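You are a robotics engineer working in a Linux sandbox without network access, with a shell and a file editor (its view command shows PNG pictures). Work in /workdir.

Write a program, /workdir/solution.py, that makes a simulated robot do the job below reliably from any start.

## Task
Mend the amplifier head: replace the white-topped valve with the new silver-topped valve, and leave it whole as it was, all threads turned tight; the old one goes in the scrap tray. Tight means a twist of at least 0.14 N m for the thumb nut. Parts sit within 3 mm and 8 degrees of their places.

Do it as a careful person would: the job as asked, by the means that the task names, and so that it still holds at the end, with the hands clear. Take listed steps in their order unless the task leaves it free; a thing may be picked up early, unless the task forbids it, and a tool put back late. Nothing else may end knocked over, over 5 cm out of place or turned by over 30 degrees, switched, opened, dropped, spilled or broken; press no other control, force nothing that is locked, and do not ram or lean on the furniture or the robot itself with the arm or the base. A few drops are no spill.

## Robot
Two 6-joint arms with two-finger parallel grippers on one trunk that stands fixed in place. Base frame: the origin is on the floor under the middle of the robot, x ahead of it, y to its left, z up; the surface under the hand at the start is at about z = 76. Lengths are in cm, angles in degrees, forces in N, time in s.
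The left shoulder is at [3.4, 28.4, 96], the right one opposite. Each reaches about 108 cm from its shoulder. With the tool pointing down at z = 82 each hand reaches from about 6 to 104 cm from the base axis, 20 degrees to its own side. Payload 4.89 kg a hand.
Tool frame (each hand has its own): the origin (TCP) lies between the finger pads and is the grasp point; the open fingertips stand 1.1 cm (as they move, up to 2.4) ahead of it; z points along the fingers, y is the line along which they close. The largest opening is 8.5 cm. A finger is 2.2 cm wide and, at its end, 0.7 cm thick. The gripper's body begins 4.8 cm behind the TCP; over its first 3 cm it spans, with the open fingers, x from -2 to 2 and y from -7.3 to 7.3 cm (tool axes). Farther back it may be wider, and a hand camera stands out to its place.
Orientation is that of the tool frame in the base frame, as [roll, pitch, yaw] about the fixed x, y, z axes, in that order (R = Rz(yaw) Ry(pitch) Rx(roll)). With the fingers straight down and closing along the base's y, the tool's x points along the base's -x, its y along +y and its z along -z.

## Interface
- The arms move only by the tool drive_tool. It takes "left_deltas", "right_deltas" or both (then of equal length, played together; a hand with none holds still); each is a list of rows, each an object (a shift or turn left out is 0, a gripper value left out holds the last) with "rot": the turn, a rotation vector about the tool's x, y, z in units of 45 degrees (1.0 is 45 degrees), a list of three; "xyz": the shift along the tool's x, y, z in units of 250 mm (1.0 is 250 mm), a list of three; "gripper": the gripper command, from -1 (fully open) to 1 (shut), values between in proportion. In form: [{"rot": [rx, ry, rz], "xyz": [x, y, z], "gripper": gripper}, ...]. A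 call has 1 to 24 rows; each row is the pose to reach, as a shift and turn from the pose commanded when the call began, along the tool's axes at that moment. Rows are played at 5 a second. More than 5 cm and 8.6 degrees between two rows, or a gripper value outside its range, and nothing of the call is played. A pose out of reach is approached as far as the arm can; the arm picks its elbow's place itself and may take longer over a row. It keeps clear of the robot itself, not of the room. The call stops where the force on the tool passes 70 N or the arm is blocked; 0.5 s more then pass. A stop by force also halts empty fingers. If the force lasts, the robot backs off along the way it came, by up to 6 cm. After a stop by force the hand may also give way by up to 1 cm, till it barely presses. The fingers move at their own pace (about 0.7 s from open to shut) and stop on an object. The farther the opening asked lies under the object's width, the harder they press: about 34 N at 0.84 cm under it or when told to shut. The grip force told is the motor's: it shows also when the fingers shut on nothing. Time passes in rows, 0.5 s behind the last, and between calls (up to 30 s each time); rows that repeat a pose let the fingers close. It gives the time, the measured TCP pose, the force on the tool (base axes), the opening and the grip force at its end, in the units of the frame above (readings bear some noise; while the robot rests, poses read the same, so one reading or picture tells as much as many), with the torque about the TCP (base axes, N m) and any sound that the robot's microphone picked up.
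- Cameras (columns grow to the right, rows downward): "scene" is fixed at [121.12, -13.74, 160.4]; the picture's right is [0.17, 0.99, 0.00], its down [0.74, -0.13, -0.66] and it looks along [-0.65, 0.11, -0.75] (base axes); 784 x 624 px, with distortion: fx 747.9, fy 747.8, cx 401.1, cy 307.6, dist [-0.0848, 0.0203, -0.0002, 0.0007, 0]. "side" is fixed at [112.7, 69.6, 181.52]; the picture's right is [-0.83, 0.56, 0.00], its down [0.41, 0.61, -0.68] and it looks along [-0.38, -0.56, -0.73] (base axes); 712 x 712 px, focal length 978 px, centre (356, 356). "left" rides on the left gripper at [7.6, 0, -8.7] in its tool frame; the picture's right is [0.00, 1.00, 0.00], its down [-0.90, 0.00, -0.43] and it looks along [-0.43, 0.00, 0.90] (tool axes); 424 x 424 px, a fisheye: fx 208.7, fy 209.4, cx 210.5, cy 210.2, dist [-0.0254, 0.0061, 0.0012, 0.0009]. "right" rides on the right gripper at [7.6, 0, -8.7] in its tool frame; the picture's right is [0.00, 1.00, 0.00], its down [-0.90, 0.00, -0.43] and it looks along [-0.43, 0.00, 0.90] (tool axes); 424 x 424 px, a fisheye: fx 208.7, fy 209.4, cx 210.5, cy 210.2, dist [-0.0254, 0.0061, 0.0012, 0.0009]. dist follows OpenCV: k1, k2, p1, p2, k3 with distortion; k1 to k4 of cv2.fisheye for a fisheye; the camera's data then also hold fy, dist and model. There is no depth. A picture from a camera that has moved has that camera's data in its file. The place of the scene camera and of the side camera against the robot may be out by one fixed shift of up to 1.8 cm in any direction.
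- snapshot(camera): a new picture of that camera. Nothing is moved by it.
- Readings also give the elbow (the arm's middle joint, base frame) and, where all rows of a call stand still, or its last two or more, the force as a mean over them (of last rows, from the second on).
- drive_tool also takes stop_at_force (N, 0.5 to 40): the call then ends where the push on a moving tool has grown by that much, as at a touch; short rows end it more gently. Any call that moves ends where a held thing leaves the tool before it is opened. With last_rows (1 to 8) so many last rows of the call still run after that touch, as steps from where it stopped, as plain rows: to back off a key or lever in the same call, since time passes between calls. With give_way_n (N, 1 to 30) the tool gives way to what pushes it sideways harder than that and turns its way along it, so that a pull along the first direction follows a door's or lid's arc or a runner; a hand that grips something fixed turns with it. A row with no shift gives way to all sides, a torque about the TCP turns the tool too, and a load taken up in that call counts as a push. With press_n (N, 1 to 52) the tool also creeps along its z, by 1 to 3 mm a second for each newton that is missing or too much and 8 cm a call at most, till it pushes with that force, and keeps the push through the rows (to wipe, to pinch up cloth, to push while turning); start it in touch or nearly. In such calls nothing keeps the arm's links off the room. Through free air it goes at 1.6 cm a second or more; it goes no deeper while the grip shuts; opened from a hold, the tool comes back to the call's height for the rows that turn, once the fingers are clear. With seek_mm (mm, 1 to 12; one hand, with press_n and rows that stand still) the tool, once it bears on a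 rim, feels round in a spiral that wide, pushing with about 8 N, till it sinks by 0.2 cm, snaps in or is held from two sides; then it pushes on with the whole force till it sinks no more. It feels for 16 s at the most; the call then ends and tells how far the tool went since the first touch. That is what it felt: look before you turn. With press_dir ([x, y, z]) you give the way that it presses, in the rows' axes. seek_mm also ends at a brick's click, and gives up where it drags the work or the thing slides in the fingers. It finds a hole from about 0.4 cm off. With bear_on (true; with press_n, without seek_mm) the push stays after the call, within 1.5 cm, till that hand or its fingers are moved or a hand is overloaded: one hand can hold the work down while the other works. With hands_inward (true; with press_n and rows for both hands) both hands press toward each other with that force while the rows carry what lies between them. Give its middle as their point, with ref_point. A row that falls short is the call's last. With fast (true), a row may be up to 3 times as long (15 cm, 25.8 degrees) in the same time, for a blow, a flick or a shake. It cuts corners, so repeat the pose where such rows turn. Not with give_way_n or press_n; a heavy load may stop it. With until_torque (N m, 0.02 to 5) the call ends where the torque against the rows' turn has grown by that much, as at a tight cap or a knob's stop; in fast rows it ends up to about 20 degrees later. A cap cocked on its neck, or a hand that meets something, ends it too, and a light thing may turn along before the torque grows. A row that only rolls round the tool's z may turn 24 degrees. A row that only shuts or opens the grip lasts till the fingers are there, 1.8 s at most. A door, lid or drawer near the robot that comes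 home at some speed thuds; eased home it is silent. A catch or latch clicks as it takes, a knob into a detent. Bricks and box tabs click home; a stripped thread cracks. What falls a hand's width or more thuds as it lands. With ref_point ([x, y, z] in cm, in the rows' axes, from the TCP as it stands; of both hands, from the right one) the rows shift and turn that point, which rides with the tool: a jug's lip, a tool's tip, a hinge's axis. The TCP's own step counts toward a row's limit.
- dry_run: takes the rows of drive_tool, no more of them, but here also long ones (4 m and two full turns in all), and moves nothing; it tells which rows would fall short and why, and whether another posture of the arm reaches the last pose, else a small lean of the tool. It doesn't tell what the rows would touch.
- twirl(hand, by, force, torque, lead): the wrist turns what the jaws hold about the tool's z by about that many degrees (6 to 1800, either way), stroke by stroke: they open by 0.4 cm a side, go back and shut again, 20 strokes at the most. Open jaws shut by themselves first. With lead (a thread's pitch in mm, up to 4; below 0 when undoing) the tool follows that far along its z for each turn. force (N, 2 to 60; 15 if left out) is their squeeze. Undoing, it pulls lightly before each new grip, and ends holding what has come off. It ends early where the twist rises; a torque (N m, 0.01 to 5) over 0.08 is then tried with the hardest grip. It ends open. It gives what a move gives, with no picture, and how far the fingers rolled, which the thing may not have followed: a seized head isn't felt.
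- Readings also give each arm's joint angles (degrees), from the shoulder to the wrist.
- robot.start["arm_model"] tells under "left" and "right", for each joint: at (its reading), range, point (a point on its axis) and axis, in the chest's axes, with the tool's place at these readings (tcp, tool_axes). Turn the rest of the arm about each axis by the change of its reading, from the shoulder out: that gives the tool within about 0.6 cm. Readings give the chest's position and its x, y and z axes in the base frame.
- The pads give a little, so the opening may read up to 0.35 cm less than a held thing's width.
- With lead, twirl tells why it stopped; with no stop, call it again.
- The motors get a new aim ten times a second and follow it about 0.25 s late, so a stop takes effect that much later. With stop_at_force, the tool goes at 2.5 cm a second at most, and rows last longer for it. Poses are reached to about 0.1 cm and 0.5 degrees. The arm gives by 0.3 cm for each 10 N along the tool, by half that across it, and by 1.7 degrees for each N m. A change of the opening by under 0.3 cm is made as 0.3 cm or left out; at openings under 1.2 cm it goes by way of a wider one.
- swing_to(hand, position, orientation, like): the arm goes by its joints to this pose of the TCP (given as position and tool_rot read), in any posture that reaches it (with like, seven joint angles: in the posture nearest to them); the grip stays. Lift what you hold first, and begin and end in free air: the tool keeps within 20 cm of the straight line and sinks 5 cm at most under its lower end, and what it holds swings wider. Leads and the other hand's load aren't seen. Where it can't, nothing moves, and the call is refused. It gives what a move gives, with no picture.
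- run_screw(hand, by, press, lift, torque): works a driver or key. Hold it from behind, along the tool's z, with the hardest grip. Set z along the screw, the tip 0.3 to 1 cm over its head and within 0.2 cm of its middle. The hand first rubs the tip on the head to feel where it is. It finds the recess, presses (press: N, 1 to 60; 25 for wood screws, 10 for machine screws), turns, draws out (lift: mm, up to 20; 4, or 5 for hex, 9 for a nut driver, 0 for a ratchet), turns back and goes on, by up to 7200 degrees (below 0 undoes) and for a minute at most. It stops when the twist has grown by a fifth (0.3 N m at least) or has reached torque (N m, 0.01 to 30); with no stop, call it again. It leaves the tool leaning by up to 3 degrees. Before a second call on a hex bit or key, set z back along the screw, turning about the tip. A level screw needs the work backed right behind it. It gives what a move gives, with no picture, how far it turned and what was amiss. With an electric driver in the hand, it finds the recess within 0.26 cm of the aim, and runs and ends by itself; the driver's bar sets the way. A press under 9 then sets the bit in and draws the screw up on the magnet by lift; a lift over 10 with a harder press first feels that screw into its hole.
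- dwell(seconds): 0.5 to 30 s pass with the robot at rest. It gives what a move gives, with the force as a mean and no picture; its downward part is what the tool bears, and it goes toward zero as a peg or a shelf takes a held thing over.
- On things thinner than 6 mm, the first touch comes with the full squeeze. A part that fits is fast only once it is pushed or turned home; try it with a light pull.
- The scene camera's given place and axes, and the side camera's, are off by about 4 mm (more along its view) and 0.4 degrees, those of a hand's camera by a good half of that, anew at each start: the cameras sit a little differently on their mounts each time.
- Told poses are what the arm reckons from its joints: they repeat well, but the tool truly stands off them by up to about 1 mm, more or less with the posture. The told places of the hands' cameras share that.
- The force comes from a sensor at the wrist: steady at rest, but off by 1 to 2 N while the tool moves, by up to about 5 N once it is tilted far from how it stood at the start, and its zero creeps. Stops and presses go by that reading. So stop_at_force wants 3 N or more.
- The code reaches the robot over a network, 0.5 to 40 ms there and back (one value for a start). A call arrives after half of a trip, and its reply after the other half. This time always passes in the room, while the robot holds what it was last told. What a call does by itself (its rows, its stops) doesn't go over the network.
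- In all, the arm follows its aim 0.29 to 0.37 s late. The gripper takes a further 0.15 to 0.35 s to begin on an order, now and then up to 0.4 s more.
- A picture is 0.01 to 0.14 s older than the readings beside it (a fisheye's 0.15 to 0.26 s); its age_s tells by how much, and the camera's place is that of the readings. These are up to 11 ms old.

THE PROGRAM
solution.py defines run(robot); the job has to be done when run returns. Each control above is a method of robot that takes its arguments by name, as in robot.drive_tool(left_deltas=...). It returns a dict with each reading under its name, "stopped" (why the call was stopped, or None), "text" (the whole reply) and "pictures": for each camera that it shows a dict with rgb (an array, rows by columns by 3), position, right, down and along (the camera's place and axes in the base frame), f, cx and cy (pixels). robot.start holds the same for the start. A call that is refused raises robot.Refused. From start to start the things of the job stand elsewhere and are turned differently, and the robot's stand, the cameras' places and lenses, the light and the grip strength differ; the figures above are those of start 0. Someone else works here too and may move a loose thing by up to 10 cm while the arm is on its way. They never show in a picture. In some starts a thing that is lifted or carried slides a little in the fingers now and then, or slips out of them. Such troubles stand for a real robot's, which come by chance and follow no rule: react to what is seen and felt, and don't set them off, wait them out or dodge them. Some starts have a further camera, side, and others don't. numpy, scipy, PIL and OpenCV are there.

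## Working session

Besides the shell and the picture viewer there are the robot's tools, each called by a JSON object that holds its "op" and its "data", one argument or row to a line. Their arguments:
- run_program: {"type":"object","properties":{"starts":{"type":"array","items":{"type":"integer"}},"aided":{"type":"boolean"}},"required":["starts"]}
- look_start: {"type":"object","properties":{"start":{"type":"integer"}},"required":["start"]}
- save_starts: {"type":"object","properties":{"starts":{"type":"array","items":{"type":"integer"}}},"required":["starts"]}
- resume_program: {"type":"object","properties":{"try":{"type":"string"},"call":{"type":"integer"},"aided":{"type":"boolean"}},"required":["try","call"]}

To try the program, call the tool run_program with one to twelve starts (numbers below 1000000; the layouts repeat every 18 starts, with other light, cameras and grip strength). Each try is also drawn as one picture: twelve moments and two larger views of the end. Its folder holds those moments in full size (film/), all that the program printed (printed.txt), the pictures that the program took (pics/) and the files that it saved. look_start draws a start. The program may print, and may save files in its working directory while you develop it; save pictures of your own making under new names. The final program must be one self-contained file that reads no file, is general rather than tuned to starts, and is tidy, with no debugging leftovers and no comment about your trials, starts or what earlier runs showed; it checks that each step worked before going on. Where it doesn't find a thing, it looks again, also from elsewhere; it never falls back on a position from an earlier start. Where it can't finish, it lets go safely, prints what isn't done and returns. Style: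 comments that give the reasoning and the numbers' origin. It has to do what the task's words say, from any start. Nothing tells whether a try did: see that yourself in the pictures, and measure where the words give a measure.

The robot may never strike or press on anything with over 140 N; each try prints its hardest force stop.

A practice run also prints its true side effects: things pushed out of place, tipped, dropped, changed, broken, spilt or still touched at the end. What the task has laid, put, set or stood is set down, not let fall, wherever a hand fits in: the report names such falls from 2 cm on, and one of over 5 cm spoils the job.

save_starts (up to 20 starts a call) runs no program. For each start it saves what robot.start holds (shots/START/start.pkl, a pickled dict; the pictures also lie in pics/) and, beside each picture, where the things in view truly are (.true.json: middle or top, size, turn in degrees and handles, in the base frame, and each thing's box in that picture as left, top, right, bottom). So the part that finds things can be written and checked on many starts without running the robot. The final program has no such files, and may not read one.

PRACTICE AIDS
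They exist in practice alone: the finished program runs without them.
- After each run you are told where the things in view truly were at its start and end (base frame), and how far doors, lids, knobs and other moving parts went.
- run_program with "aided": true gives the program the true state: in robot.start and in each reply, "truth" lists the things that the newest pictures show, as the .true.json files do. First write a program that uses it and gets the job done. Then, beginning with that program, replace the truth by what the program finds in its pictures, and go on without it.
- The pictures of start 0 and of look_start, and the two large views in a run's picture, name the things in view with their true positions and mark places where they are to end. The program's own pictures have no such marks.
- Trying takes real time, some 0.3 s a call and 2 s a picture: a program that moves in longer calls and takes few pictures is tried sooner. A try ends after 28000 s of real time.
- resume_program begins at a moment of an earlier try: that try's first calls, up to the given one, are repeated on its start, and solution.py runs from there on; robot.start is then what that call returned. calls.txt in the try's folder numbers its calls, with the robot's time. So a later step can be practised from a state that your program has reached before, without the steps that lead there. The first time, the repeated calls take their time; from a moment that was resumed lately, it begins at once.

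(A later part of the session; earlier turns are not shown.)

{"op": "run_program", "data": {
  "starts": [1,2,4,5,9,11,13,15,16,17,25,28],
  "aided": true
}}

```text
start 1: the program ran to its end; ended at 870 s after 394 calls; force stops 0; side effects: none; picture: runs/029_start1/film.png
truly, at the start (base frame, cm): valve cage middle [83.5, 5.0, 85.0], turned -90.0 degrees; silver-topped valve middle [83.5, 7.2, 84.2], turned -90.0 degrees; silver-topped valve middle [70.3, 24.6, 77.6], turned -163.0 degrees; thumb nut middle [83.5, 10.4, 89.5], turned -90.0 degrees; thumb nut middle [83.5, -0.4, 89.5], turned -90.0 degrees; white-topped valve middle [83.5, 2.8, 84.2], turned -90.0 degrees; scrap top [83.7, -19.8, 76.4], turned -55.0 degrees
truly, at the end (base frame, cm): valve cage middle [83.4, 5.0, 85.0], turned -90.0 degrees; silver-topped valve middle [83.5, 7.2, 84.2], turned -90.0 degrees; silver-topped valve middle [83.5, 2.8, 84.2], turned -34.0 degrees; thumb nut middle [83.5, 10.4, 89.5], turned -48.0 degrees; thumb nut middle [84.7, -5.1, 85.7], turned -81.0 degrees; white-topped valve middle [82.5, -20.2, 78.0], turned 78.0 degrees; scrap top [83.7, -19.8, 76.4], turned -55.0 degrees
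Stopped because the right nut lies where the fingers do not fit. Not done: tighten the right nut.

start 2: the program ran to its end; ended at 1013 s after 437 calls; force stops 0; side effects: none; picture: runs/029_start2/film.png
truly, at the start (base frame, cm): valve cage middle [78.5, -5.0, 85.0], turned -90.0 degrees; silver-topped valve middle [78.5, -2.8, 84.2], turned -90.0 degrees; silver-topped valve middle [73.7, 17.5, 77.5], turned -52.0 degrees; thumb nut middle [78.5, 0.4, 89.5], turned -90.0 degrees; thumb nut middle [78.5, -10.4, 89.5], turned -90.0 degrees; white-topped valve middle [78.5, -7.2, 84.2], turned -90.0 degrees; scrap top [79.1, -32.6, 76.4], turned -128.0 degrees; valve holder middle [67.4, 20.8, 77.0], turned -76.0 degrees; scrap tray middle [79.1, -32.6, 77.4], turned -128.0 degrees; cross screwdriver middle [95.0, -31.0, 77.5], turned -82.0 degrees
truly, at the end (base frame, cm): valve cage middle [78.5, -5.1, 85.0], turned -90.0 degrees; silver-topped valve middle [78.5, -2.8, 84.2], turned -90.0 degrees; silver-topped valve middle [78.5, -7.2, 84.2], turned 141.0 degrees; thumb nut middle [78.5, 0.4, 89.5], turned -52.0 degrees; thumb nut middle [78.5, -10.4, 89.5], turned -112.0 degrees; white-topped valve middle [78.2, -32.2, 78.0], turned -139.0 degrees; scrap top [79.1, -32.6, 76.4], turned -128.0 degrees
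Done: the new valve is home, the old one is in the tray, and both nuts are tight.

start 4: the program ran to its end; ended at 526 s after 254 calls; force stops 0; side effects: va valve1 is still touched; picture: runs/029_start4/film.png
truly, at the start (base frame, cm): valve cage middle [53.5, 0.0, 85.0], turned -90.0 degrees; silver-topped valve middle [53.5, 2.2, 84.2], turned -90.0 degrees; silver-topped valve middle [58.0, 30.4, 77.6], turned -127.0 degrees; thumb nut middle [53.5, 5.4, 89.5], turned -90.0 degrees; thumb nut middle [53.5, -5.4, 89.5], turned -90.0 degrees; white-topped valve middle [53.5, -2.2, 84.2], turned -90.0 degrees; scrap top [48.2, -28.1, 76.4], turned -63.0 degrees; valve holder middle [54.0, 23.5, 77.0], turned -90.0 degrees; amp head middle [52.8, 0.0, 83.1], turned -90.0 degrees; scrap tray middle [48.2, -28.1, 77.4], turned -63.0 degrees; cross screwdriver middle [70.0, -26.0, 77.5], turned -82.0 degrees; buffing cloth middle [75.3, 37.8, 76.3], its own corners [[64.6, 47.5, 76.3], [65.4, 27.8, 76.3], [85.3, 28.5, 76.3], [84.5, 48.2, 76.3]], 100% lying open
truly, at the end (base frame, cm): valve cage middle [69.6, 6.1, 80.0], turned -150.0 degrees; silver-topped valve middle [53.5, 2.2, 84.2], turned -90.0 degrees; silver-topped valve middle [46.4, 30.5, 80.9], turned -123.0 degrees; thumb nut middle [54.9, 10.1, 86.7], turned -23.0 degrees; thumb nut middle [54.8, -10.3, 85.7], turned -158.0 degrees; white-topped valve middle [48.0, -28.7, 78.0], turned -142.0 degrees; scrap top [48.2, -28.1, 76.4], turned -63.0 degrees; valve holder middle [54.0, 23.5, 77.0], turned -90.0 degrees; amp head middle [52.8, 0.0, 83.1], turned -90.0 degrees; buffing cloth middle [75.3, 37.8, 76.3], its own corners [[64.6, 47.5, 76.3], [65.4, 27.8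, 76.3], [85.3, 28.5, 76.3], [84.5, 48.2, 76.3]], 100% lying open; guitar pick middle [68.1, 60.8, 76.1], turned 60.0 degrees; rosewood blank middle [82.0, 10.0, 76.3], turned -87.0 degrees; sanding block middle [72.0, -3.0, 77.3], turned -20.0 degrees
Stopped because the right hand does not reach far enough. Not done: push the new valve home; put the cage on; tighten the left nut; tighten the right nut.

start 5: the program ran to its end; ended at 1705 s after 805 calls; force stops 0; side effects: none; picture: runs/029_start5/film.png
truly, at the start (base frame, cm): valve cage middle [73.5, 0.0, 85.0], turned -90.0 degrees; silver-topped valve middle [73.5, 2.2, 84.2], turned -90.0 degrees; silver-topped valve middle [74.0, 32.5, 77.5], turned -36.0 degrees; thumb nut middle [73.5, 5.4, 89.5], turned -90.0 degrees; thumb nut middle [73.5, -5.4, 89.5], turned -90.0 degrees; white-topped valve middle [73.5, -2.2, 84.2], turned -90.0 degrees; scrap top [66.3, -24.6, 76.4], turned -115.0 degrees; valve holder middle [74.0, 23.5, 77.0], turned -90.0 degrees; scrap tray middle [66.3, -24.6, 77.4], turned -115.0 degrees; amp head middle [72.8, 0.0, 83.1], turned -90.0 degrees
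truly, at the end (base frame, cm): valve cage middle [84.7, -13.4, 80.0], turned -106.0 degrees; silver-topped valve middle [73.4, 1.0, 84.2], turned -87.0 degrees; silver-topped valve middle [73.4, -3.4, 84.2], turned -44.0 degrees; thumb nut middle [74.7, 8.9, 86.7], turned -36.0 degrees; thumb nut middle [74.8, -11.2, 85.7], turned -81.0 degrees; white-topped valve middle [66.2, -25.5, 77.9], turned -114.0 degrees; scrap top [66.3, -24.6, 76.4], turned -115.0 degrees; scrap tray middle [66.3, -24.6, 77.4], turned -115.0 degrees
Stopped because the cage could not be put in its place. Not done: put the cage on; tighten the left nut; tighten the right nut.

start 9: the program ran to its end; ended at 665 s after 357 calls; force stops 0; side effects: none; picture: runs/029_start9/film.png
truly, at the start (base frame, cm): valve cage middle [78.5, -5.0, 85.0], turned -90.0 degrees; silver-topped valve middle [78.5, -2.8, 84.2], turned -90.0 degrees; silver-topped valve middle [84.1, 20.7, 77.6], turned -179.0 degrees; thumb nut middle [78.5, 0.4, 89.5], turned -90.0 degrees; thumb nut middle [78.5, -10.4, 89.5], turned -90.0 degrees; white-topped valve middle [78.5, -7.2, 84.2], turned -90.0 degrees; scrap top [82.9, -27.8, 76.4], turned -88.0 degrees; valve holder middle [76.7, 15.4, 77.0], turned -110.0 degrees
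truly, at the end (base frame, cm): valve cage middle [90.6, 7.4, 80.0], turned -60.0 degrees; silver-topped valve middle [81.6, -25.8, 80.4], turned -56.0 degrees; silver-topped valve middle [79.1, 26.0, 77.5], turned 146.0 degrees; thumb nut middle [79.8, 5.1, 86.7], turned 15.0 degrees; thumb nut middle [79.8, -15.3, 85.7], turned -82.0 degrees; white-topped valve middle [77.9, -7.8, 84.5], turned -89.0 degrees; scrap top [82.9, -27.8, 76.4], turned -88.0 degrees
Stopped because there is no way to carry the new valve. Not done: push the new valve home; put the cage on; tighten the left nut; tighten the right nut.

start 11: the program ran to its end; ended at 1596 s after 796 calls; force stops 0; side effects: none; picture: runs/029_start11/film.png
truly, at the start (base frame, cm): valve cage middle [83.5, -5.0, 85.0], turned -90.0 degrees; silver-topped valve middle [83.5, -2.8, 84.2], turned -90.0 degrees; silver-topped valve middle [75.3, 17.6, 77.5], turned -165.0 degrees; thumb nut middle [83.5, 0.4, 89.5], turned -90.0 degrees; thumb nut middle [83.5, -10.4, 89.5], turned -90.0 degrees; white-topped valve middle [83.5, -7.2, 84.2], turned -90.0 degrees; scrap top [88.7, -31.6, 76.4], turned -81.0 degrees; amp head middle [82.8, -5.0, 83.1], turned -90.0 degrees
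truly, at the end (base frame, cm): valve cage middle [96.6, 11.9, 80.0], turned -30.0 degrees; silver-topped valve middle [92.8, -33.7, 78.0], turned -169.0 degrees; silver-topped valve middle [75.3, 17.6, 77.5], turned -165.0 degrees; thumb nut middle [84.8, 5.1, 86.7], turned -22.0 degrees; thumb nut middle [84.9, -15.2, 85.7], turned -68.0 degrees; white-topped valve middle [89.7, -35.4, 79.2], turned 114.0 degrees; scrap top [88.9, -31.8, 76.4], turned -81.0 degrees
truly, parts that move: amp gain knob turns from 0 (shut) to 300 (open) degrees: 90 at the start, 90 to 90 on the way, 90 at the end; polisher switch turns from -24 (shut) to 24 (open) degrees: -24 at the start, -24 to -24 on the way, -24 at the end
Stopped because the old valve could not be put in its place. Not done: put the old valve in the scrap tray; push the new valve home; put the cage on; tighten the left nut; tighten the right nut.

start 13: the program ran to its end; ended at 1027 s after 448 calls; force stops 0; side effects: none; picture: runs/029_start13/film.png
truly, at the start (base frame, cm): valve cage middle [68.5, 5.0, 85.0], turned -90.0 degrees; silver-topped valve middle [68.5, 7.2, 84.2], turned -90.0 degrees; silver-topped valve middle [64.1, 37.6, 77.6], turned 127.0 degrees; thumb nut middle [68.5, 10.4, 89.5], turned -90.0 degrees; thumb nut middle [68.5, -0.4, 89.5], turned -90.0 degrees; white-topped valve middle [68.5, 2.8, 84.2], turned -90.0 degrees; scrap top [64.7, -19.4, 76.4], turned -60.0 degrees; valve holder middle [68.5, 28.4, 77.0], turned -85.0 degrees; scrap tray middle [64.7, -19.4, 77.4], turned -60.0 degrees; amp head middle [67.8, 5.0, 83.1], turned -90.0 degrees
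truly, at the end (base frame, cm): valve cage middle [68.5, 4.9, 85.0], turned -90.0 degrees; silver-topped valve middle [68.5, 7.2, 84.2], turned -90.0 degrees; silver-topped valve middle [68.5, 2.8, 84.2], turned 114.0 degrees; thumb nut middle [68.5, 10.4, 89.5], turned -4.0 degrees; thumb nut middle [68.5, -0.4, 89.5], turned 175.0 degrees; white-topped valve middle [65.3, -19.8, 78.0], turned 23.0 degrees; scrap top [64.7, -19.4, 76.4], turned -60.0 degrees; valve holder middle [68.5, 28.4, 77.0], turned -85.0 degrees; scrap tray middle [64.7, -19.4, 77.4], turned -60.0 degrees
Done: the new valve is home, the old one is in the tray, and both nuts are tight.

start 15: the program ran to its end; ended at 1038 s after 520 calls; force stops 0; side effects: none; picture: runs/029_start15/film.png
truly, at the start (base frame, cm): valve cage middle [73.5, -5.0, 85.0], turned -90.0 degrees; silver-topped valve middle [73.5, -2.8, 84.2], turned -90.0 degrees; silver-topped valve middle [68.9, 18.4, 77.5], turned 158.0 degrees; thumb nut middle [73.5, 0.4, 89.5], turned -90.0 degrees; thumb nut middle [73.5, -10.4, 89.5], turned -90.0 degrees; white-topped valve middle [73.5, -7.2, 84.2], turned -90.0 degrees; scrap top [73.4, -30.2, 76.4], turned -91.0 degrees; valve holder middle [74.7, 21.6, 77.0], turned -83.0 degrees; scrap tray middle [73.4, -30.2, 77.4], turned -91.0 degrees; amp head middle [72.8, -5.0, 83.1], turned -90.0 degrees
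truly, at the end (base frame, cm): valve cage middle [97.4, -16.8, 80.5], turned -176.0 degrees; silver-topped valve middle [73.4, -3.6, 84.2], turned -82.0 degrees; silver-topped valve middle [73.4, -8.0, 84.2], turned 114.0 degrees; thumb nut middle [74.6, 4.4, 86.7], turned -22.0 degrees; thumb nut middle [74.7, -15.8, 85.7], turned -157.0 degrees; white-topped valve middle [72.8, -30.5, 78.0], turned 81.0 degrees; scrap top [73.4, -30.2, 76.4], turned -91.0 degrees; scrap tray middle [73.4, -30.2, 77.4], turned -91.0 degrees
Stopped because the cage lies where the fingers do not fit. Not done: put the cage on; tighten the left nut; tighten the right nut.

start 16: the program ran to its end; ended at 700 s after 356 calls; force stops 0; side effects: none; picture: runs/029_start16/film.png
truly, at the start (base frame, cm): valve cage middle [73.5, -5.0, 85.0], turned -90.0 degrees; silver-topped valve middle [73.5, -2.8, 84.2], turned -90.0 degrees; silver-topped valve middle [63.8, 13.2, 77.5], turned -135.0 degrees; thumb nut middle [73.5, 0.4, 89.5], turned -90.0 degrees; thumb nut middle [73.5, -10.4, 89.5], turned -90.0 degrees; white-topped valve middle [73.5, -7.2, 84.2], turned -90.0 degrees; scrap top [66.1, -31.6, 76.4], turned -120.0 degrees; scrap tray middle [66.1, -31.6, 77.4], turned -120.0 degrees; valve holder middle [74.0, 18.5, 77.0], turned -90.0 degrees; amp head middle [72.8, -5.0, 83.1], turned -90.0 degrees
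truly, at the end (base frame, cm): valve cage middle [74.4, -4.1, 87.9], turned -101.0 degrees; silver-topped valve middle [73.5, -2.8, 84.2], turned -90.0 degrees; silver-topped valve middle [73.5, -7.1, 84.4], turned -88.0 degrees; thumb nut middle [74.8, 5.1, 86.7], turned -35.0 degrees; thumb nut middle [74.8, -15.3, 85.7], turned -157.0 degrees; white-topped valve middle [66.4, -32.0, 78.0], turned -91.0 degrees; scrap top [66.1, -31.6, 76.4], turned -120.0 degrees; scrap tray middle [66.1, -31.6, 77.4], turned -120.0 degrees
Stopped because the left hand was stopped: stopped in row 17 (left hand): the held thing left the tool; the commanded pose is now the measured one. Not done: put the cage on; tighten the left nut; tighten the right nut.

start 17: the program ran to its end; ended at 1052 s after 464 calls; force stops 0; side effects: none; picture: runs/029_start17/film.png
truly, at the start (base frame, cm): valve cage middle [63.5, -5.0, 85.0], turned -90.0 degrees; silver-topped valve middle [63.5, -2.8, 84.2], turned -90.0 degrees; silver-topped valve middle [63.2, 25.4, 77.6], turned -51.0 degrees; thumb nut middle [63.5, 0.4, 89.5], turned -90.0 degrees; thumb nut middle [63.5, -10.4, 89.5], turned -90.0 degrees; white-topped valve middle [63.5, -7.2, 84.2], turned -90.0 degrees; scrap top [66.3, -33.7, 76.4], turned -77.0 degrees; valve holder middle [64.0, 18.5, 77.0], turned -90.0 degrees; scrap tray middle [66.3, -33.7, 77.4], turned -77.0 degrees; amp head middle [62.8, -5.0, 83.1], turned -90.0 degrees
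truly, at the end (base frame, cm): valve cage middle [63.6, -5.1, 85.0], turned -90.0 degrees; silver-topped valve middle [63.5, -2.8, 84.2], turned -90.0 degrees; silver-topped valve middle [63.5, -7.2, 84.2], turned 100.0 degrees; thumb nut middle [63.5, 0.4, 89.5], turned -65.0 degrees; thumb nut middle [63.5, -10.4, 89.5], turned -122.0 degrees; white-topped valve middle [66.9, -33.6, 78.0], turned -35.0 degrees; scrap top [66.3, -33.7, 76.4], turned -77.0 degrees; scrap tray middle [66.3, -33.7, 77.4], turned -77.0 degrees
Done: the new valve is home, the old one is in the tray, and both nuts are tight.

start 25: the program ran to its end; ended at 1054 s after 460 calls; force stops 0; side effects: none; picture: runs/029_start25/film.png
truly, at the start (base frame, cm): valve cage middle [63.5, 0.0, 85.0], turned -90.0 degrees; silver-topped valve middle [63.5, 2.2, 84.2], turned -90.0 degrees; silver-topped valve middle [53.4, 23.0, 77.5], turned 172.0 degrees; thumb nut middle [63.5, 5.4, 89.5], turned -90.0 degrees; thumb nut middle [63.5, -5.4, 89.5], turned -90.0 degrees; white-topped valve middle [63.5, -2.2, 84.2], turned -90.0 degrees; scrap top [69.6, -28.9, 76.4], turned -87.0 degrees; scrap tray middle [69.6, -28.9, 77.4], turned -87.0 degrees; cross screwdriver middle [80.0, -26.0, 77.5], turned -82.0 degrees; flat screwdriver middle [85.5, -26.0, 77.5], turned -86.0 degrees; valve holder middle [59.8, 26.5, 77.0], turned -95.0 degrees; amp head middle [62.8, 0.0, 83.1], turned -90.0 degrees; pliers middle [93.8, -28.0, 76.8], turned 85.0 degrees
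truly, at the end (base frame, cm): valve cage middle [63.5, 0.0, 85.0], turned -90.0 degrees; silver-topped valve middle [63.5, 2.2, 84.2], turned -90.0 degrees; silver-topped valve middle [63.5, -2.2, 84.2], turned 35.0 degrees; thumb nut middle [63.5, 5.4, 89.5], turned -48.0 degrees; thumb nut middle [63.5, -5.4, 89.5], turned -121.0 degrees; white-topped valve middle [69.1, -28.4, 78.0], turned -69.0 degrees; scrap top [69.6, -28.9, 76.4], turned -87.0 degrees; valve holder middle [59.8, 26.5, 77.0], turned -95.0 degrees; scrap tray middle [69.6, -28.9, 77.4], turned -87.0 degrees
truly, parts that move: polisher switch turns from -24 (shut) to 24 (open) degrees: -24 at the start, -24 to -24 on the way, -24 at the end
Done: the new valve is home, the old one is in the tray, and both nuts are tight.

start 28: the program ran to its end; ended at 1037 s after 460 calls; force stops 0; side effects: none; picture: runs/029_start28/film.png
truly, at the start (base frame, cm): valve cage middle [78.5, 5.0, 85.0], turned -90.0 degrees; silver-topped valve middle [78.5, 7.2, 84.2], turned -90.0 degrees; silver-topped valve middle [80.9, 25.4, 77.5], turned -171.0 degrees; thumb nut middle [78.5, 10.4, 89.5], turned -90.0 degrees; thumb nut middle [78.5, -0.4, 89.5], turned -90.0 degrees; white-topped valve middle [78.5, 2.8, 84.2], turned -90.0 degrees; scrap top [75.5, -22.1, 76.4], turned -87.0 degrees; valve holder middle [76.4, 31.1, 77.0], turned -105.0 degrees
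truly, at the end (base frame, cm): valve cage middle [78.4, 5.1, 85.0], turned -90.0 degrees; silver-topped valve middle [78.5, 7.2, 84.2], turned -90.0 degrees; silver-topped valve middle [78.5, 2.8, 84.2], turned -50.0 degrees; thumb nut middle [78.5, 10.4, 89.5], turned -53.0 degrees; thumb nut middle [78.5, -0.4, 89.5], turned -109.0 degrees; white-topped valve middle [75.0, -22.8, 77.9], turned -177.0 degrees; scrap top [75.5, -22.1, 76.4], turned -87.0 degrees
Done: the new valve is home, the old one is in the tray, and both nuts are tight.
```

```bash
cd /workdir; echo == 9; dev/lg 029_start9 220 | sed -n '/STEP put the old/,$p' | head -50; echo == 11;  dev/lg 029_start11 220 | sed -n '/STEP put the old/,$p' | head -32
```

```text
== 9
*196 [458] STEP put the old valve in the scrap tray
*201 [468] white -1=172.62 1=13.59
*204 [474] find tray ((TRAY [ 82.92 -27.74  76.  ] 91.87 0.89))
*210 [483] confirm ((TRAY [ 82.89 -27.76  76.  ] 91.78 0.89))
*210 [483]   truth tray [ 82.89 -27.76  76.  ] 91.78 (([ 82.9 -27.8  77.4] -88.00 0))
*211 [483] dry run says no old valve right [78.38 -7.81 87.27] 90.10 -24 [ 82.9  -30.77  79.28] -89.90 60.00 right hand would fall short: row 18, 19, 20, 21, 22, 23, 24 (row 18: joint 6 at its end (1 is at the shoulder);
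*212 [483] dry run says no old valve right [78.38 -7.81 87.27] 90.10 -24 [ 83.76 -30.7   79.28] -74.90 60.00 right hand would fall short: row 19, 20, 21, 22, 23, 24 (row 19: joint 6 at its end (1 is at the shoulder); sho
*213 [483] dry run says no old valve right [78.38 -7.81 87.27] 90.10 -24 [ 82.02 -30.7   79.28] -104.90 60.00 right hand would fall short: row 18, 19, 20, 21, 22, 23, 24 (row 18: joint 6 at its end (1 is at the shoulder)
*214 [483] dry run says no old valve right [78.38 -6.5  87.27] -89.90 -24 [ 82.9  -30.77  79.28] -89.90 60.00 right hand would fall short: row 7, 8, 9, 10, 11, 12, 13, 14, 15, 16, 17, 18, 19, 20, 21, 22, 23, 24 (row 7: j
*215 [483] dry run says no old valve right [78.38 -6.5  87.27] -89.90 -24 [ 83.76 -30.7   79.28] -74.90 60.00 right hand would fall short: row 7, 8, 9, 10, 11, 12, 13, 14, 15, 16, 17, 18, 19, 20, 21, 22, 23, 24 (row 7: j
*216 [483] dry run says no old valve right [78.38 -6.5  87.27] -89.90 -24 [ 82.02 -30.7   79.28] -104.90 60.00 right hand would fall short: row 7, 8, 9, 10, 11, 12, 13, 14, 15, 16, 17, 18, 19, 20, 21, 22, 23, 24 (row 7: 
*217 [483] dry run says no old valve right [78.38 -7.6  87.35] 90.10 -16 [ 82.9  -30.76  79.87] -89.90 60.00 right hand would fall short: row 18, 19, 20, 21, 22, 23, 24 (row 18: joint 6 at its end (1 is at the shoulder);
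*218 [483] dry run says no old valve right [78.38 -7.6  87.35] 90.10 -16 [ 83.75 -30.67  79.87] -74.90 60.00 right hand would fall short: row 19, 20, 21, 22, 23, 24 (row 19: joint 6 at its end (1 is at the shoulder); sho
*219 [483] dry run says no old valve right [78.38 -7.6  87.35] 90.10 -16 [ 82.03 -30.68  79.87] -104.90 60.00 right hand would fall short: row 18, 19, 20, 21, 22, 23, 24 (row 18: joint 6 at its end (1 is at the shoulder)
*220 [483] dry run says no old valve right [78.38 -7.6  87.35] 90.10 -16 [ 81.37 -30.41  79.87] -119.90 60.00 right hand would fall short: row 18, 19, 20, 21, 22, 23, 24 (row 18: joint 6 at its end (1 is at the shoulder)
*221 [483] dry run says no old valve right [78.38 -6.71 87.35] -89.90 -16 [ 82.9  -30.76  79.87] -89.90 60.00 right hand would fall short: row 7, 8, 9, 10, 11, 12, 13, 14, 15, 16, 17, 18, 19, 20, 21, 22, 23, 24 (row 7: j
*222 [483] dry run says no old valve right [78.38 -6.71 87.35] -89.90 -16 [ 83.75 -30.67  79.87] -74.90 60.00 right hand would fall short: row 7, 8, 9, 10, 11, 12, 13, 14, 15, 16, 17, 18, 19, 20, 21, 22, 23, 24 (row 7: j
*223 [483] dry run says no old valve right [78.38 -6.71 87.35] -89.90 -16 [ 82.03 -30.68  79.87] -104.90 60.00 right hand would fall short: row 7, 8, 9, 10, 11, 12, 13, 14, 15, 16, 17, 18, 19, 20, 21, 22, 23, 24 (row 7: 
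*224 [483] dry run says no old valve right [78.38 -6.71 87.35] -89.90 -16 [ 81.37 -30.41  79.87] -119.90 60.00 right hand would fall short: row 7, 8, 9, 10, 11, 12, 13, 14, 15, 16, 17, 18, 19, 20, 21, 22, 23, 24 (row 7: 
*225 [483] dry run says no old valve right [78.38 -7.38 87.4 ] 90.10 -8 [ 83.74 -30.62  80.41] -74.90 60.00 right hand would fall short: row 19, 20, 21, 22, 23, 24 (row 19: joint 6 at its end (1 is at the shoulder); shor
*226 [483] dry run says no old valve right [78.38 -7.38 87.4 ] 90.10 -8 [ 82.9  -30.71  80.41] -89.90 60.00 right hand would fall short: row 18, 19, 20, 21, 22, 23, 24 (row 18: joint 6 at its end (1 is at the shoulder); 
*227 [483] dry run says no old valve right [78.38 -7.38 87.4 ] 90.10 -8 [ 82.05 -30.63  80.41] -104.90 60.00 right hand would fall short: row 18, 19, 20, 21, 22, 23, 24 (row 18: joint 6 at its end (1 is at the shoulder);
*228 [483] dry run says no old valve right [78.38 -7.38 87.4 ] 90.10 -8 [ 81.39 -30.36  80.41] -119.90 60.00 right hand would fall short: row 18, 19, 20, 21, 22, 23, 24 (row 18: joint 6 at its end (1 is at the shoulder);
*229 [483] dry run says no old valve right [78.38 -6.93 87.4 ] -89.90 -8 [ 82.9  -30.71  80.41] -89.90 60.00 right hand would fall short: row 7, 8, 9, 10, 11, 12, 13, 14, 15, 16, 17, 18, 19, 20, 21, 22, 23, 24 (row 7: jo
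*230 [483] dry run says no old valve right [78.38 -6.93 87.4 ] -89.90 -8 [ 82.05 -30.63  80.41] -104.90 60.00 right hand would fall short: row 7, 8, 9, 10, 11, 12, 13, 14, 15, 16, 17, 18, 19, 20, 21, 22, 23, 24 (row 7: j
*231 [483] dry run says no old valve right [78.38 -6.93 87.4 ] -89.90 -8 [ 83.74 -30.62  80.41] -74.90 60.00 right hand would fall short: row 7, 8, 9, 10, 11, 12, 13, 14, 15, 16, 17, 18, 19, 20, 21, 22, 23, 24 (row 7: jo
*232 [483] dry run says no old valve right [78.38 -6.93 87.4 ] -89.90 -8 [ 81.39 -30.36  80.41] -119.90 60.00 right hand would fall short: row 7, 8, 9, 10, 11, 12, 13, 14, 15, 16, 17, 18, 19, 20, 21, 22, 23, 24 (row 7: j
*233 [483] dry run says no old valve right [78.38 -7.16 87.41] 90.10 0 [ 83.71 -30.55  80.89] -74.90 60.00 right hand would fall short: row 19, 20, 21, 22, 23, 24 (row 19: joint 6 at its end (1 is at the shoulder); short
*234 [483] dry run says no old valve right [78.38 -7.16 87.41] 90.10 0 [ 82.9  -30.63  80.89] -89.90 60.00 right hand would fall short: row 18, 19, 20, 21, 22, 23, 24 (row 18: joint 6 at its end (1 is at the shoulder); s
*235 [483] dry run says no old valve right [78.38 -7.16 87.41] 90.10 0 [ 82.08 -30.55  80.89] -104.90 60.00 right hand would fall short: row 18, 19, 20, 21, 22, 23, 24 (row 18: joint 6 at its end (1 is at the shoulder); 
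*236 [483] dry run says no old valve right [78.38 -7.16 87.41] 90.10 0 [ 81.43 -30.26  80.89] -119.90 60.00 right hand would fall short: row 18, 19, 20, 21, 22, 23, 24 (row 18: joint 6 at its end (1 is at the shoulder); 
*237 [483] dry run says no old valve right [78.38 -7.16 87.41] -89.90 0 [ 82.9  -30.63  80.89] -89.90 60.00 right hand would fall short: row 7, 8, 9, 10, 11, 12, 13, 14, 15, 16, 17, 18, 19, 20, 21, 22, 23, 24 (row 7: joi
*238 [483] dry run says no old valve right [78.38 -7.16 87.41] -89.90 0 [ 82.08 -30.55  80.89] -104.90 60.00 right hand would fall short: row 7, 8, 9, 10, 11, 12, 13, 14, 15, 16, 17, 18, 19, 20, 21, 22, 23, 24 (row 7: jo
*239 [483] dry run says no old valve right [78.38 -7.16 87.41] -89.90 0 [ 83.71 -30.55  80.89] -74.90 60.00 right hand would fall short: row 7, 8, 9, 10, 11, 12, 13, 14, 15, 16, 17, 18, 19, 20, 21, 22, 23, 24 (row 7: joi
*240 [483] dry run says no old valve right [78.38 -7.16 87.41] -89.90 0 [ 81.43 -30.26  80.89] -119.90 60.00 right hand would fall short: row 7, 8, 9, 10, 11, 12, 13, 14, 15, 16, 17, 18, 19, 20, 21, 22, 23, 24 (row 7: jo
*241 [483] dry run says no old valve right [78.38 -6.93 87.4 ] 90.10 8 [ 83.68 -30.42  81.4 ] -74.90 60.00 right hand would fall short: row 19, 20, 21, 22, 23, 24 (row 19: joint 6 at its end (1 is at the shoulder); short
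*242 [483] dry run says no old valve right [78.38 -6.93 87.4 ] 90.10 8 [ 82.9  -30.52  81.4 ] -89.90 60.00 right hand would fall short: row 18, 19, 20, 21, 22, 23, 24 (row 18: joint 6 at its end (1 is at the shoulder); s
*243 [483] dry run says no old valve right [78.38 -6.93 87.4 ] 90.10 8 [ 82.11 -30.42  81.4 ] -104.90 60.00 right hand would fall short: row 18, 19, 20, 21, 22, 23, 24 (row 18: joint 6 at its end (1 is at the shoulder); 
*244 [483] dry run says no old valve right [78.38 -6.93 87.4 ] 90.10 8 [ 81.48 -30.13  81.4 ] -119.90 60.00 right hand would fall short: row 17, 18, 19, 20, 21, 22, 23, 24 (row 17: joint 6 at its end (1 is at the shoulde
*245 [483] dry run says no old valve right [78.38 -7.38 87.4 ] -89.90 8 [ 82.9  -30.52  81.4 ] -89.90 60.00 right hand would fall short: row 7, 8, 9, 10, 11, 12, 13, 14, 15, 16, 17, 18, 19, 20, 21, 22, 23, 24 (row 7: joi
*246 [483] dry run says no old valve right [78.38 -7.38 87.4 ] -89.90 8 [ 83.68 -30.42  81.4 ] -74.90 60.00 right hand would fall short: row 7, 8, 9, 10, 11, 12, 13, 14, 15, 16, 17, 18, 19, 20, 21, 22, 23, 24 (row 7: joi
*247 [483] dry run says no old valve right [78.38 -7.38 87.4 ] -89.90 8 [ 82.11 -30.42  81.4 ] -104.90 60.00 right hand would fall short: row 7, 8, 9, 10, 11, 12, 13, 14, 15, 16, 17, 18, 19, 20, 21, 22, 23, 24 (row 7: jo
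*248 [483] dry run says no old valve right [78.38 -7.38 87.4 ] -89.90 8 [ 81.48 -30.13  81.4 ] -119.90 60.00 right hand would fall short: row 7, 8, 9, 10, 11, 12, 13, 14, 15, 16, 17, 18, 19, 20, 21, 22, 23, 24 (row 7: jo
*249 [483] dry run says no old valve right [78.38 -6.71 87.35] 90.10 16 [ 83.64 -30.25  81.9 ] -74.90 60.00 right hand would fall short: row 19, 20, 21, 22, 23, 24 (row 19: joint 6 at its end (1 is at the shoulder); shor
*250 [483] dry run says no old valve right [78.38 -6.71 87.35] 90.10 16 [ 82.9  -30.34  81.9 ] -89.90 60.00 right hand would fall short: row 18, 19, 20, 21, 22, 23, 24 (row 18: joint 6 at its end (1 is at the shoulder); 
*251 [483] dry run says no old valve right [78.38 -6.71 87.35] 90.10 16 [ 82.15 -30.25  81.9 ] -104.90 60.00 right hand would fall short: row 18, 19, 20, 21, 22, 23, 24 (row 18: joint 6 at its end (1 is at the shoulder);
*252 [483] dry run says no old valve right [78.38 -6.71 87.35] 90.10 16 [ 81.55 -29.98  81.9 ] -119.90 60.00 right hand would fall short: row 17, 18, 19, 20, 21, 22, 23, 24 (row 17: joint 6 at its end (1 is at the should
*253 [483] dry run says no old valve right [78.38 -7.6  87.35] -89.90 16 [ 82.9  -30.34  81.9 ] -89.90 60.00 right hand would fall short: row 7, 8, 9, 10, 11, 12, 13, 14, 15, 16, 17, 18, 19, 20, 21, 22, 23, 24 (row 7: jo
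*254 [483] dry run says no old valve right [78.38 -7.6  87.35] -89.90 16 [ 83.64 -30.25  81.9 ] -74.90 60.00 right hand would fall short: row 7, 8, 9, 10, 11, 12, 13, 14, 15, 16, 17, 18, 19, 20, 21, 22, 23, 24 (row 7: jo
*255 [483] dry run says no old valve right [78.38 -7.6  87.35] -89.90 16 [ 82.15 -30.25  81.9 ] -104.90 60.00 right hand would fall short: row 7, 8, 9, 10, 11, 12, 13, 14, 15, 16, 17, 18, 19, 20, 21, 22, 23, 24 (row 7: j
== 11
*196 [456] STEP put the old valve in the scrap tray
*201 [467] white -1=169.59 1=13.12
*204 [473] find tray ((TRAY [ 88.72 -31.74  76.  ] 98.70 0.92))
*210 [482] confirm ((TRAY [ 88.75 -31.69  76.  ] 98.50 0.92))
*210 [482]   truth tray [ 88.75 -31.69  76.  ] 98.50 (([ 88.7 -31.6  77.4] -81.00 0))
*211 [482] dry run says no old valve right [83.5  -7.98 87.27] 90.08 -24 [ 88.76 -34.7   79.28] -89.92 60.00 right hand would fall short: row 18, 19, 20, 21, 22, 23, 24 (row 18: joint 6 at its end (1 is at the shoulder);
*212 [482] dry run says no old valve right [83.5  -7.98 87.27] 90.08 -24 [ 87.89 -34.63  79.28] -104.92 60.00 right hand would fall short: row 18, 19, 20, 21, 22, 23, 24 (row 18: joint 6 at its end (1 is at the shoulder)
*213 [482] dry run says no old valve right [83.5  -7.77 87.35] 90.08 -16 [ 88.76 -34.69  79.87] -89.92 60.00 right hand would fall short: row 18, 19, 20, 21, 22, 23, 24 (row 18: joint 6 at its end (1 is at the shoulder);
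*214 [482] dry run says no old valve right [83.5  -7.77 87.35] 90.08 -16 [ 87.9  -34.61  79.87] -104.92 60.00 right hand would fall short: row 18, 19, 20, 21, 22, 23, 24 (row 18: joint 6 at its end (1 is at the shoulder)
*215 [482] dry run says no old valve right [83.5  -7.77 87.35] 90.08 -16 [ 87.23 -34.34  79.87] -119.92 60.00 right hand would fall short: row 18, 19, 20, 21, 22, 23, 24 (row 18: joint 6 at its end (1 is at the shoulder)
*216 [482] dry run says no old valve right [83.5  -6.88 87.35] -89.92 -16 [ 88.76 -34.69  79.87] -89.92 60.00 right hand would fall short: row 7, 8, 9, 10, 11, 12, 13, 14, 15, 16, 17, 18, 19, 20, 21, 22, 23, 24 (row 7: j
*217 [482] dry run says no old valve right [83.5  -6.88 87.35] -89.92 -16 [ 87.9  -34.61  79.87] -104.92 60.00 right hand would fall short: row 7, 8, 9, 10, 11, 12, 13, 14, 15, 16, 17, 18, 19, 20, 21, 22, 23, 24 (row 7: 
*218 [482] dry run says no old valve right [83.5  -6.88 87.35] -89.92 -16 [ 87.23 -34.34  79.87] -119.92 60.00 right hand would fall short: row 7, 8, 9, 10, 11, 12, 13, 14, 15, 16, 17, 18, 19, 20, 21, 22, 23, 24 (row 7: 
*219 [482] dry run says no old valve right [83.5  -7.55 87.4 ] 90.08 -8 [ 88.76 -34.64  80.41] -89.92 60.00 right hand would fall short: row 18, 19, 20, 21, 22, 23, 24 (row 18: joint 6 at its end (1 is at the shoulder); 
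*220 [482] dry run says no old valve right [83.5  -7.55 87.4 ] 90.08 -8 [ 87.92 -34.56  80.41] -104.92 60.00 right hand would fall short: row 18, 19, 20, 21, 22, 23, 24 (row 18: joint 6 at its end (1 is at the shoulder);
*221 [482] dry run says no old valve right [83.5  -7.55 87.4 ] 90.08 -8 [ 87.26 -34.29  80.41] -119.92 60.00 right hand would fall short: row 18, 19, 20, 21, 22, 23, 24 (row 18: joint 6 at its end (1 is at the shoulder);
*222 [482] dry run says no old valve right [83.5  -7.55 87.4 ] 90.08 -8 [ 86.66 -33.79  80.41] -134.92 60.00 right hand would fall short: row 17, 18, 19, 20, 21, 22, 23, 24 (row 17: joint 6 at its end (1 is at the should
*223 [482] dry run says no old valve right [83.5 -7.1 87.4] -89.92 -8 [ 88.76 -34.64  80.41] -89.92 60.00 right hand would fall short: row 7, 8, 9, 10, 11, 12, 13, 14, 15, 16, 17, 18, 19, 20, 21, 22, 23, 24 (row 7: joint
*224 [482] dry run says no old valve right [83.5 -7.1 87.4] -89.92 -8 [ 87.92 -34.56  80.41] -104.92 60.00 right hand would fall short: row 7, 8, 9, 10, 11, 12, 13, 14, 15, 16, 17, 18, 19, 20, 21, 22, 23, 24 (row 7: join
*225 [482] dry run says no old valve right [83.5 -7.1 87.4] -89.92 -8 [ 87.26 -34.29  80.41] -119.92 60.00 right hand would fall short: row 7, 8, 9, 10, 11, 12, 13, 14, 15, 16, 17, 18, 19, 20, 21, 22, 23, 24 (row 7: join
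*226 [482] dry run says no old valve right [83.5 -7.1 87.4] -89.92 -8 [ 86.66 -33.79  80.41] -134.92 60.00 right hand would fall short: row 7, 8, 9, 10, 11, 12, 13, 14, 15, 16, 17, 18, 19, 20, 21, 22, 23, 24 (row 7: join
*227 [482] dry run says no old valve right [83.5  -7.32 87.41] 90.08 0 [ 88.76 -34.56  80.89] -89.92 60.00 right hand would fall short: row 18, 19, 20, 21, 22, 23, 24 (row 18: joint 6 at its end (1 is at the shoulder); s
*228 [482] dry run says no old valve right [83.5  -7.32 87.41] 90.08 0 [ 87.94 -34.48  80.89] -104.92 60.00 right hand would fall short: row 18, 19, 20, 21, 22, 23, 24 (row 18: joint 6 at its end (1 is at the shoulder); 
*229 [482] dry run says no old valve right [83.5  -7.32 87.41] 90.08 0 [ 87.29 -34.19  80.89] -119.92 60.00 right hand would fall short: row 18, 19, 20, 21, 22, 23, 24 (row 18: joint 6 at its end (1 is at the shoulder); 
*230 [482] dry run says no old valve right [83.5  -7.32 87.41] 90.08 0 [ 86.75 -33.71  80.89] -134.92 60.00 right hand would fall short: row 17, 18, 19, 20, 21, 22, 23, 24 (row 17: joint 6 at its end (1 is at the shoulde
*231 [482] dry run says no old valve right [83.5  -7.32 87.41] -89.92 0 [ 88.76 -34.56  80.89] -89.92 60.00 right hand would fall short: row 7, 8, 9, 10, 11, 12, 13, 14, 15, 16, 17, 18, 19, 20, 21, 22, 23, 24 (row 7: joi
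*232 [482] dry run says no old valve right [83.5  -7.32 87.41] -89.92 0 [ 87.94 -34.48  80.89] -104.92 60.00 right hand would fall short: row 7, 8, 9, 10, 11, 12, 13, 14, 15, 16, 17, 18, 19, 20, 21, 22, 23, 24 (row 7: jo
*233 [482] dry run says no old valve right [83.5  -7.32 87.41] -89.92 0 [ 87.29 -34.19  80.89] -119.92 60.00 right hand would fall short: row 7, 8, 9, 10, 11, 12, 13, 14, 15, 16, 17, 18, 19, 20, 21, 22, 23, 24 (row 7: jo
*234 [482] dry run says no old valve right [83.5  -7.32 87.41] -89.92 0 [ 86.75 -33.71  80.89] -134.92 60.00 right hand would fall short: row 7, 8, 9, 10, 11, 12, 13, 14, 15, 16, 17, 18, 19, 20, 21, 22, 23, 24 (row 7: jo
*235 [482] dry run says no old valve right [83.5 -7.1 87.4] 90.08 8 [ 88.76 -34.45  81.4 ] -89.92 60.00 right hand would fall short: row 18, 19, 20, 21, 22, 23, 24 (row 18: joint 6 at its end (1 is at the shoulder); shor
*236 [482] dry run says no old valve right [83.5 -7.1 87.4] 90.08 8 [ 87.97 -34.35  81.4 ] -104.92 60.00 right hand would fall short: row 18, 19, 20, 21, 22, 23, 24 (row 18: joint 6 at its end (1 is at the shoulder); sho
*237 [482] dry run says no old valve right [83.5 -7.1 87.4] 90.08 8 [ 87.34 -34.06  81.4 ] -119.92 60.00 right hand would fall short: row 17, 18, 19, 20, 21, 22, 23, 24 (row 17: joint 6 at its end (1 is at the shoulder);
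```

```bash
cd /workdir; echo == 5; dev/lg 029_start5 220 | sed -n '/STEP push the new/,$p' | grep -v "  truth" | head -48;  echo == 15; dev/lg 029_start15 220 | sed -n '/STEP put the cage on/,$p' | grep -v "  truth"| head -24; echo == 16; dev/lg 029_start16 220 | sed -n '/STEP push the new/,$p' | tail -22
```

```text
== 5
*236 [515] STEP push the new valve home
*241 [523] take new valve [74.05 32.42 76.  ] 41.55 -> [74.16 32.39 76.  ] 40.21 0.75 left 41.55 45.00
+246 [531]    held grasp silver-t [ 0.03 -0.04 -0.1 ] w=2.75 yaw -39 tilt 92 hand 40 45
*246 [531] carry new valve left [75.95 33.9  78.69] -> [70.18 36.78 82.34] 41.55 -45.00 lowest max 80.32 14
+250 [537]    held carried silver-t [0.1 0.  0. ] w=2.75 yaw -127 tilt 3 hand 42 -45
*252 [543] set down [0.02 0.01 0.09]
*259 [554] find new valve ((STANDING_VALVE [71.03 37.47 76.  ] 0.00 0.87))
*265 [565] confirm ((LYING_VALVE [72.47 36.46 76.  ] 364.66 0.29) (STANDING_VALVE [71.06 37.43 76.  ] 0.00 0.88))
*269 [569] take new valve [71.06 37.43 76.  ] 0.00 -> [71.11 37.46 76.  ] 0.00 0.86 left -0.00 0
+274 [577]    held grasp silver-t [-0.11 -0.06  0.  ] w=2.79 yaw -127 tilt 0 hand -0 0
*274 [577] carry new valve left [71.11 37.46 83.21] -> [73.57 -2.24 87.41] 89.90 0.00 lowest max 82.20 42
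+279 [590]    held carried silver-t [ 0.13 -0.16  0.1 ] w=2.79 yaw -37 tilt 0 hand 90 0
*281 [593] valve touch [-0.07 -0.02  0.94]
!282 [597] l 4x [73.5  -2.26 88.35] 90 0 err [ 0.    0.11 -0.86] o=None w=2.79 gf=33.2 f=[-0.3, 0.8, 1.8] m=0.0 press_n=10 seek_mm=5 the left tool went since the first touch=(-0.03 0.11 -0.86) stopped in row 4 (left hand
*282 [597] valve seek [-0.07  0.09  0.08]
!283 [600] l 10x [73.5  -2.15 87.49] 90 -1 err [ 0.    0.1  -0.13] o=None w=2.79 gf=33.8 f=[-7.3, 6.3, 29.0] m=0.01 press_n=29.00 heard=snap 
*283 [600] valve pushed [-0.07  0.19 -0.05] snap
*288 [606] STEP put the cage on
*294 [617] take cage [ 89.  -10.5  76. ] 30.01 -> [ 88.11 -10.86  76.  ] 28.58 0.65 right 30.01 0
+299 [625]    held grasp valve ca [0.69 0.46 1.4 ] w=5.61 yaw -151 tilt 13 hand 29 0
*299 [625] carry cage right [ 88.11 -10.86  83.5 ] -> [73.37 -0.04 88.5 ] 90.13 0.00 lowest max 91.20 14
+303 [631]    held carried valve ca [0.03 0.84 1.4 ] w=5.61 yaw -89 tilt 13 hand 90 0
*305 [637] cage touch [-0.01  0.02  2.23]
!306 [640] r 4x [73.36 -0.02 90.73] 90 -1 err [-0.01 -0.04 -0.84] o=None w=5.57 gf=33.3 f=[0.3, 1.6, 0.1] m=0.02 press_n=10 seek_mm=5 the right tool went since the first touch=(-0.06 -0.01 -0.76) stopped in row 4 (right 
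*306 [640] cage seek [-0.02 -0.02  1.39]
*315 [652] cage end right 1.34
*316 [658] rubbed 1.18
!319 [668] l 16x [73.58  5.35 93.3 ] 90 0 err [0.23 1.84 1.79] o=3.0 w=3.12 gf=8.4 f=[-8.4, 49.5, 38.9] m=-0.72  heard=pop 
*322 [671] cage end left 3.81
*323 [677] rubbed 3.61
*328 [689] cage end right 1.22
*329 [694] rubbed 1.14
!335 [708] l 4x [74.03  7.05 94.92] 92 -2 err [ 0.16 -0.01  0.22] o=None w=3.04 gf=0.0 f=[-1.3, 2.7, 1.8] m=0.02 press_n=4 stopped in row 4 (left hand)=the held thing left the tool; the commanded pose is now the measured
*335 [708] cage end left 3.82
*336 [713] rubbed 2.39
*342 [726] cage end right 1.24
*343 [732] rubbed 1.11
!346 [740] l 16x [73.58  5.35 93.3 ] 90 0 err [0.31 0.68 0.44] o=3.0 w=3.76 gf=13.7 f=[-0.1, 23.6, 13.1] m=-0.09  heard=pop 
!349 [744] l 4x [73.84  6.12 93.63] 90 -1 err [0.08 0.05 0.16] o=None w=3.28 gf=0.1 f=[-1.9, 3.8, 3.1] m=-0.03 press_n=4 stopped in row 3 (left hand)=the held thing left the tool; the commanded pose is now the measured o
*349 [744] cage end left 2.47
*350 [750] rubbed 1.81
*350 [750] again cage the cage does not sit down
*355 [760] find cage ((CAGE [76.73 -0.45 81.  ] 65.24 0.60) (CAGE_ON_SIDE [76.48 -0.44 81.  ] 244.67 0.29) (CAGE [79.81  0.5  76.  ] 64.85 0.51))
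*362 [789] confirm ((CAGE [73.57 -1.52 81.  ] 84.00 0.53) (CAGE_ON_SIDE [73.19  0.54 81.  ] 263.36 0.31) (CAGE_ON_END [74.94  0.26 81.  ] 73.70 0.26) (CAGE_ON_BACK [73.43 -1.45 81.  ] 83.77 0.28))
*363 [789] dry run says no cage right [73.57 -1.52 88.5 ] 84.00 0 [ 89.  -10.5  83.5] 24.00 0.00 right hand would fall short: row 8, 9, 10, 11, 12, 13, 14, 15, 16, 17, 18 (row 8: joint 6 at its end (1 is at the shoulder)
*364 [789] dry run says no cage right [73.57 -1.52 88.5 ] 84.00 0 [ 89.  -12.   83.5] 24.00 0.00 right hand would fall short: row 8, 9, 10, 11, 12, 13, 14, 15, 16, 17, 18 (row 8: joint 6 at its end (1 is at the shoulder)
*365 [789] dry run says no cage right [73.57 -1.52 88.5 ] 84.00 0 [ 84.5 -13.5  83.5] 54.00 0.00 right hand would fall short: row 8, 9, 10, 11, 12, 13, 14, 15, 16, 17, 18, 19, 20, 21, 22, 23, 24 (row 8: joint 6 at its en
*366 [789] dry run says no cage right [73.57 -1.52 88.5 ] 84.00 0 [ 84.5 -13.5  83.5] -126.00 0.00 right hand would fall short: row 8, 9, 10, 11, 12, 13 (row 8: joint 6 at its end (1 is at the shoulder); short by 0.3 cm 
== 15
*346 [649] STEP put the cage on
*352 [660] take cage [ 89. -15.  76.] 30.23 -> [ 89.55 -16.25  76.  ] 28.50 0.61 right 30.23 0
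*352 [660] again cage the cage is not where it was
*356 [667] find cage ((CAGE [ 89.29 -15.75  76.  ] 32.92 0.79) (CAGE [ 89.29 -15.75  76.  ] 32.72 0.77))
*363 [694] confirm ((CAGE [ 89.47 -15.45  76.  ] 34.21 0.59) (CAGE_ON_SIDE [ 88.32 -15.86  76.  ] 214.13 0.17) (CAGE_ON_END [ 90.08 -15.81  76.  ] 218.49 0.20) (CAGE_ON_BACK [ 89.07 -15.46  76.  ] 33.43 0.28))
*364 [694] dry run says no cage right [ 89.47 -15.45  83.5 ] 34.21 0 [73.63 -5.01 88.5 ] 90.25 0.00 right hand would fall short: row 13, 14, 15, 16, 17, 18, 19, 20, 21, 22, 23, 24 (row 13: joint 6 at its end (1 is at the
*368 [699] take cage [ 89.47 -15.45  76.  ] 34.21 -> [ 88.75 -16.14  76.  ] 28.71 0.67 right -145.79 0
+373 [707]    held grasp valve ca [0.95 0.54 1.4 ] w=5.55 yaw -151 tilt 13 hand -151 0
*373 [707] carry cage right [ 88.75 -16.14  83.5 ] -> [73.63 -5.01 88.5 ] -89.75 0.00 lowest max 91.20 14
+377 [714]    held carried valve ca [-0.03  1.01  1.4 ] w=5.55 yaw -90 tilt 12 hand -90 0
*379 [719] cage touch [-0.02  0.01  2.3 ]
!380 [728] r 4x [73.61 -5.   90.8 ] -90 0 err [ 0.04 -0.28 -0.97] o=None w=5.55 gf=34.1 f=[0.6, 1.2, 1.7] m=0.04 press_n=10 seek_mm=5 the right tool went since the first touch=(0.04 -0.25 -0.81) stopped in row 4 (right h
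*380 [728] cage seek [ 0.02 -0.27  1.33]
*390 [744] cage end right 1.28
*391 [750] rubbed 1.19
!394 [758] l 17x [73.37  0.39 93.3 ] 90 0 err [0.51 1.52 1.84] o=3.0 w=3.74 gf=21.3 f=[0.3, 43.3, 37.6] m=0.47  heard=pop 
*397 [763] cage end left 3.85
*398 [768] rubbed 3.58
*403 [781] cage end right 1.24
*404 [786] rubbed 1.17
!407 [795] l 17x [73.37  0.39 93.3 ] 90 0 err [0.39 1.02 0.59] o=3.0 w=3.74 gf=11.9 f=[2.7, 29.8, 12.1] m=-0.07  heard=pop 
*410 [799] cage end left 2.75
!411 [801] l 24x [73.79  1.52 94.08] 91 -1 err [-0.11  0.09  0.02] o=None w=3.33 gf=0.3 f=[-0.3, 2.7, 2.9] m=-0.02 press_n=5 stopped in row 7 (left hand)=the held thing left the tool; the commanded pose is now the measur
*411 [801] rubbed 2.77
== 16
*307 [593] STEP put the cage on
*313 [604] take cage [ 89. -15.  76.] 30.03 -> [ 89.12 -16.2   76.  ] 27.86 0.68 right 30.03 0
*313 [604]   truth cage [ 89.12 -16.2   76.  ] 27.86 (([ 89.2 -15.2  81.4] -150.00 13))
*313 [604] again cage the cage is not where it was
*317 [610] find cage ((CAGE [ 88.85 -15.79  76.  ] 30.89 0.81) (CAGE [ 88.87 -15.78  76.  ] 30.96 0.80))
*324 [634] confirm ((CAGE [ 89.09 -15.48  76.  ] 32.67 0.62) (CAGE_ON_SIDE [ 88.89 -15.35  76.  ] 212.85 0.17) (CAGE_ON_END [ 90.57 -15.96  76.  ] 26.47 0.19) (CAGE_ON_BACK [ 88.76 -15.53  76.  ] 31.79 0.30))
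*324 [634]   truth cage [ 89.09 -15.48  76.  ] 32.67 (([ 89.2 -15.2  81.4] -150.00 13))
*325 [634] dry run says no cage right [ 89.09 -15.48  83.5 ] 32.67 0 [73.47 -5.09 88.5 ] 90.21 0.00 right hand would fall short: row 13, 14, 15, 16, 17, 18, 19, 20, 21, 22, 23, 24 (row 13: joint 6 at its end (1 is at the
*329 [638] take cage [ 89.09 -15.48  76.  ] 32.67 -> [ 88.45 -16.14  76.  ] 26.84 0.69 right -147.33 0
*329 [638]   truth cage [ 88.45 -16.14  76.  ] 26.84 (([ 89.2 -15.2  81.4] -150.00 13))
+334 [646]    held grasp valve ca [1.05 0.54 1.4 ] w=5.56 yaw -153 tilt 13 hand -153 0
*334 [646] carry cage right [ 88.45 -16.14  83.5 ] -> [73.47 -5.09 88.5 ] -89.79 0.00 lowest max 91.20 14
+338 [651]    held carried valve ca [-0.07  1.09  1.3 ] w=5.56 yaw -90 tilt 13 hand -90 0
*340 [657] cage touch [0.07 0.04 2.42]
!341 [665] r 4x [73.54 -5.05 90.92] -90 0 err [ 0.12 -0.31 -1.  ] o=None w=5.56 gf=38.1 f=[0.5, 0.8, 0.4] m=0.02 press_n=10 seek_mm=5 the right tool went since the first touch=(0.08 -0.28 -0.88) stopped in row 4 (right h
*341 [665] cage seek [ 0.19 -0.27  1.42]
*345 [669]   truth cage [73.47 -5.09 81.  ] 90.21 (([73.7 -4.1 87.9] -92.00 19))
*350 [680] cage end right 1.26
*351 [686] rubbed 1.17
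!354 [695] l 17x [73.53  0.5  93.3 ] 90 0 err [0.8  1.39 1.88] o=3.0 w=2.92 gf=3.9 f=[-0.2, 4.7, 5.0] m=0.06  heard=pop stopped in row 17 (left hand)=the held thing left the tool; the commanded pose is now the measured o
*354 [695] ^^^^^^^^^^^^^^^^^^^^^^^^^^^^^^^^^^^^^^^^^^^^^^^^^^^^^^^^^^^^^^^^^^^^^^^
*356 [700] END real 882.17
```

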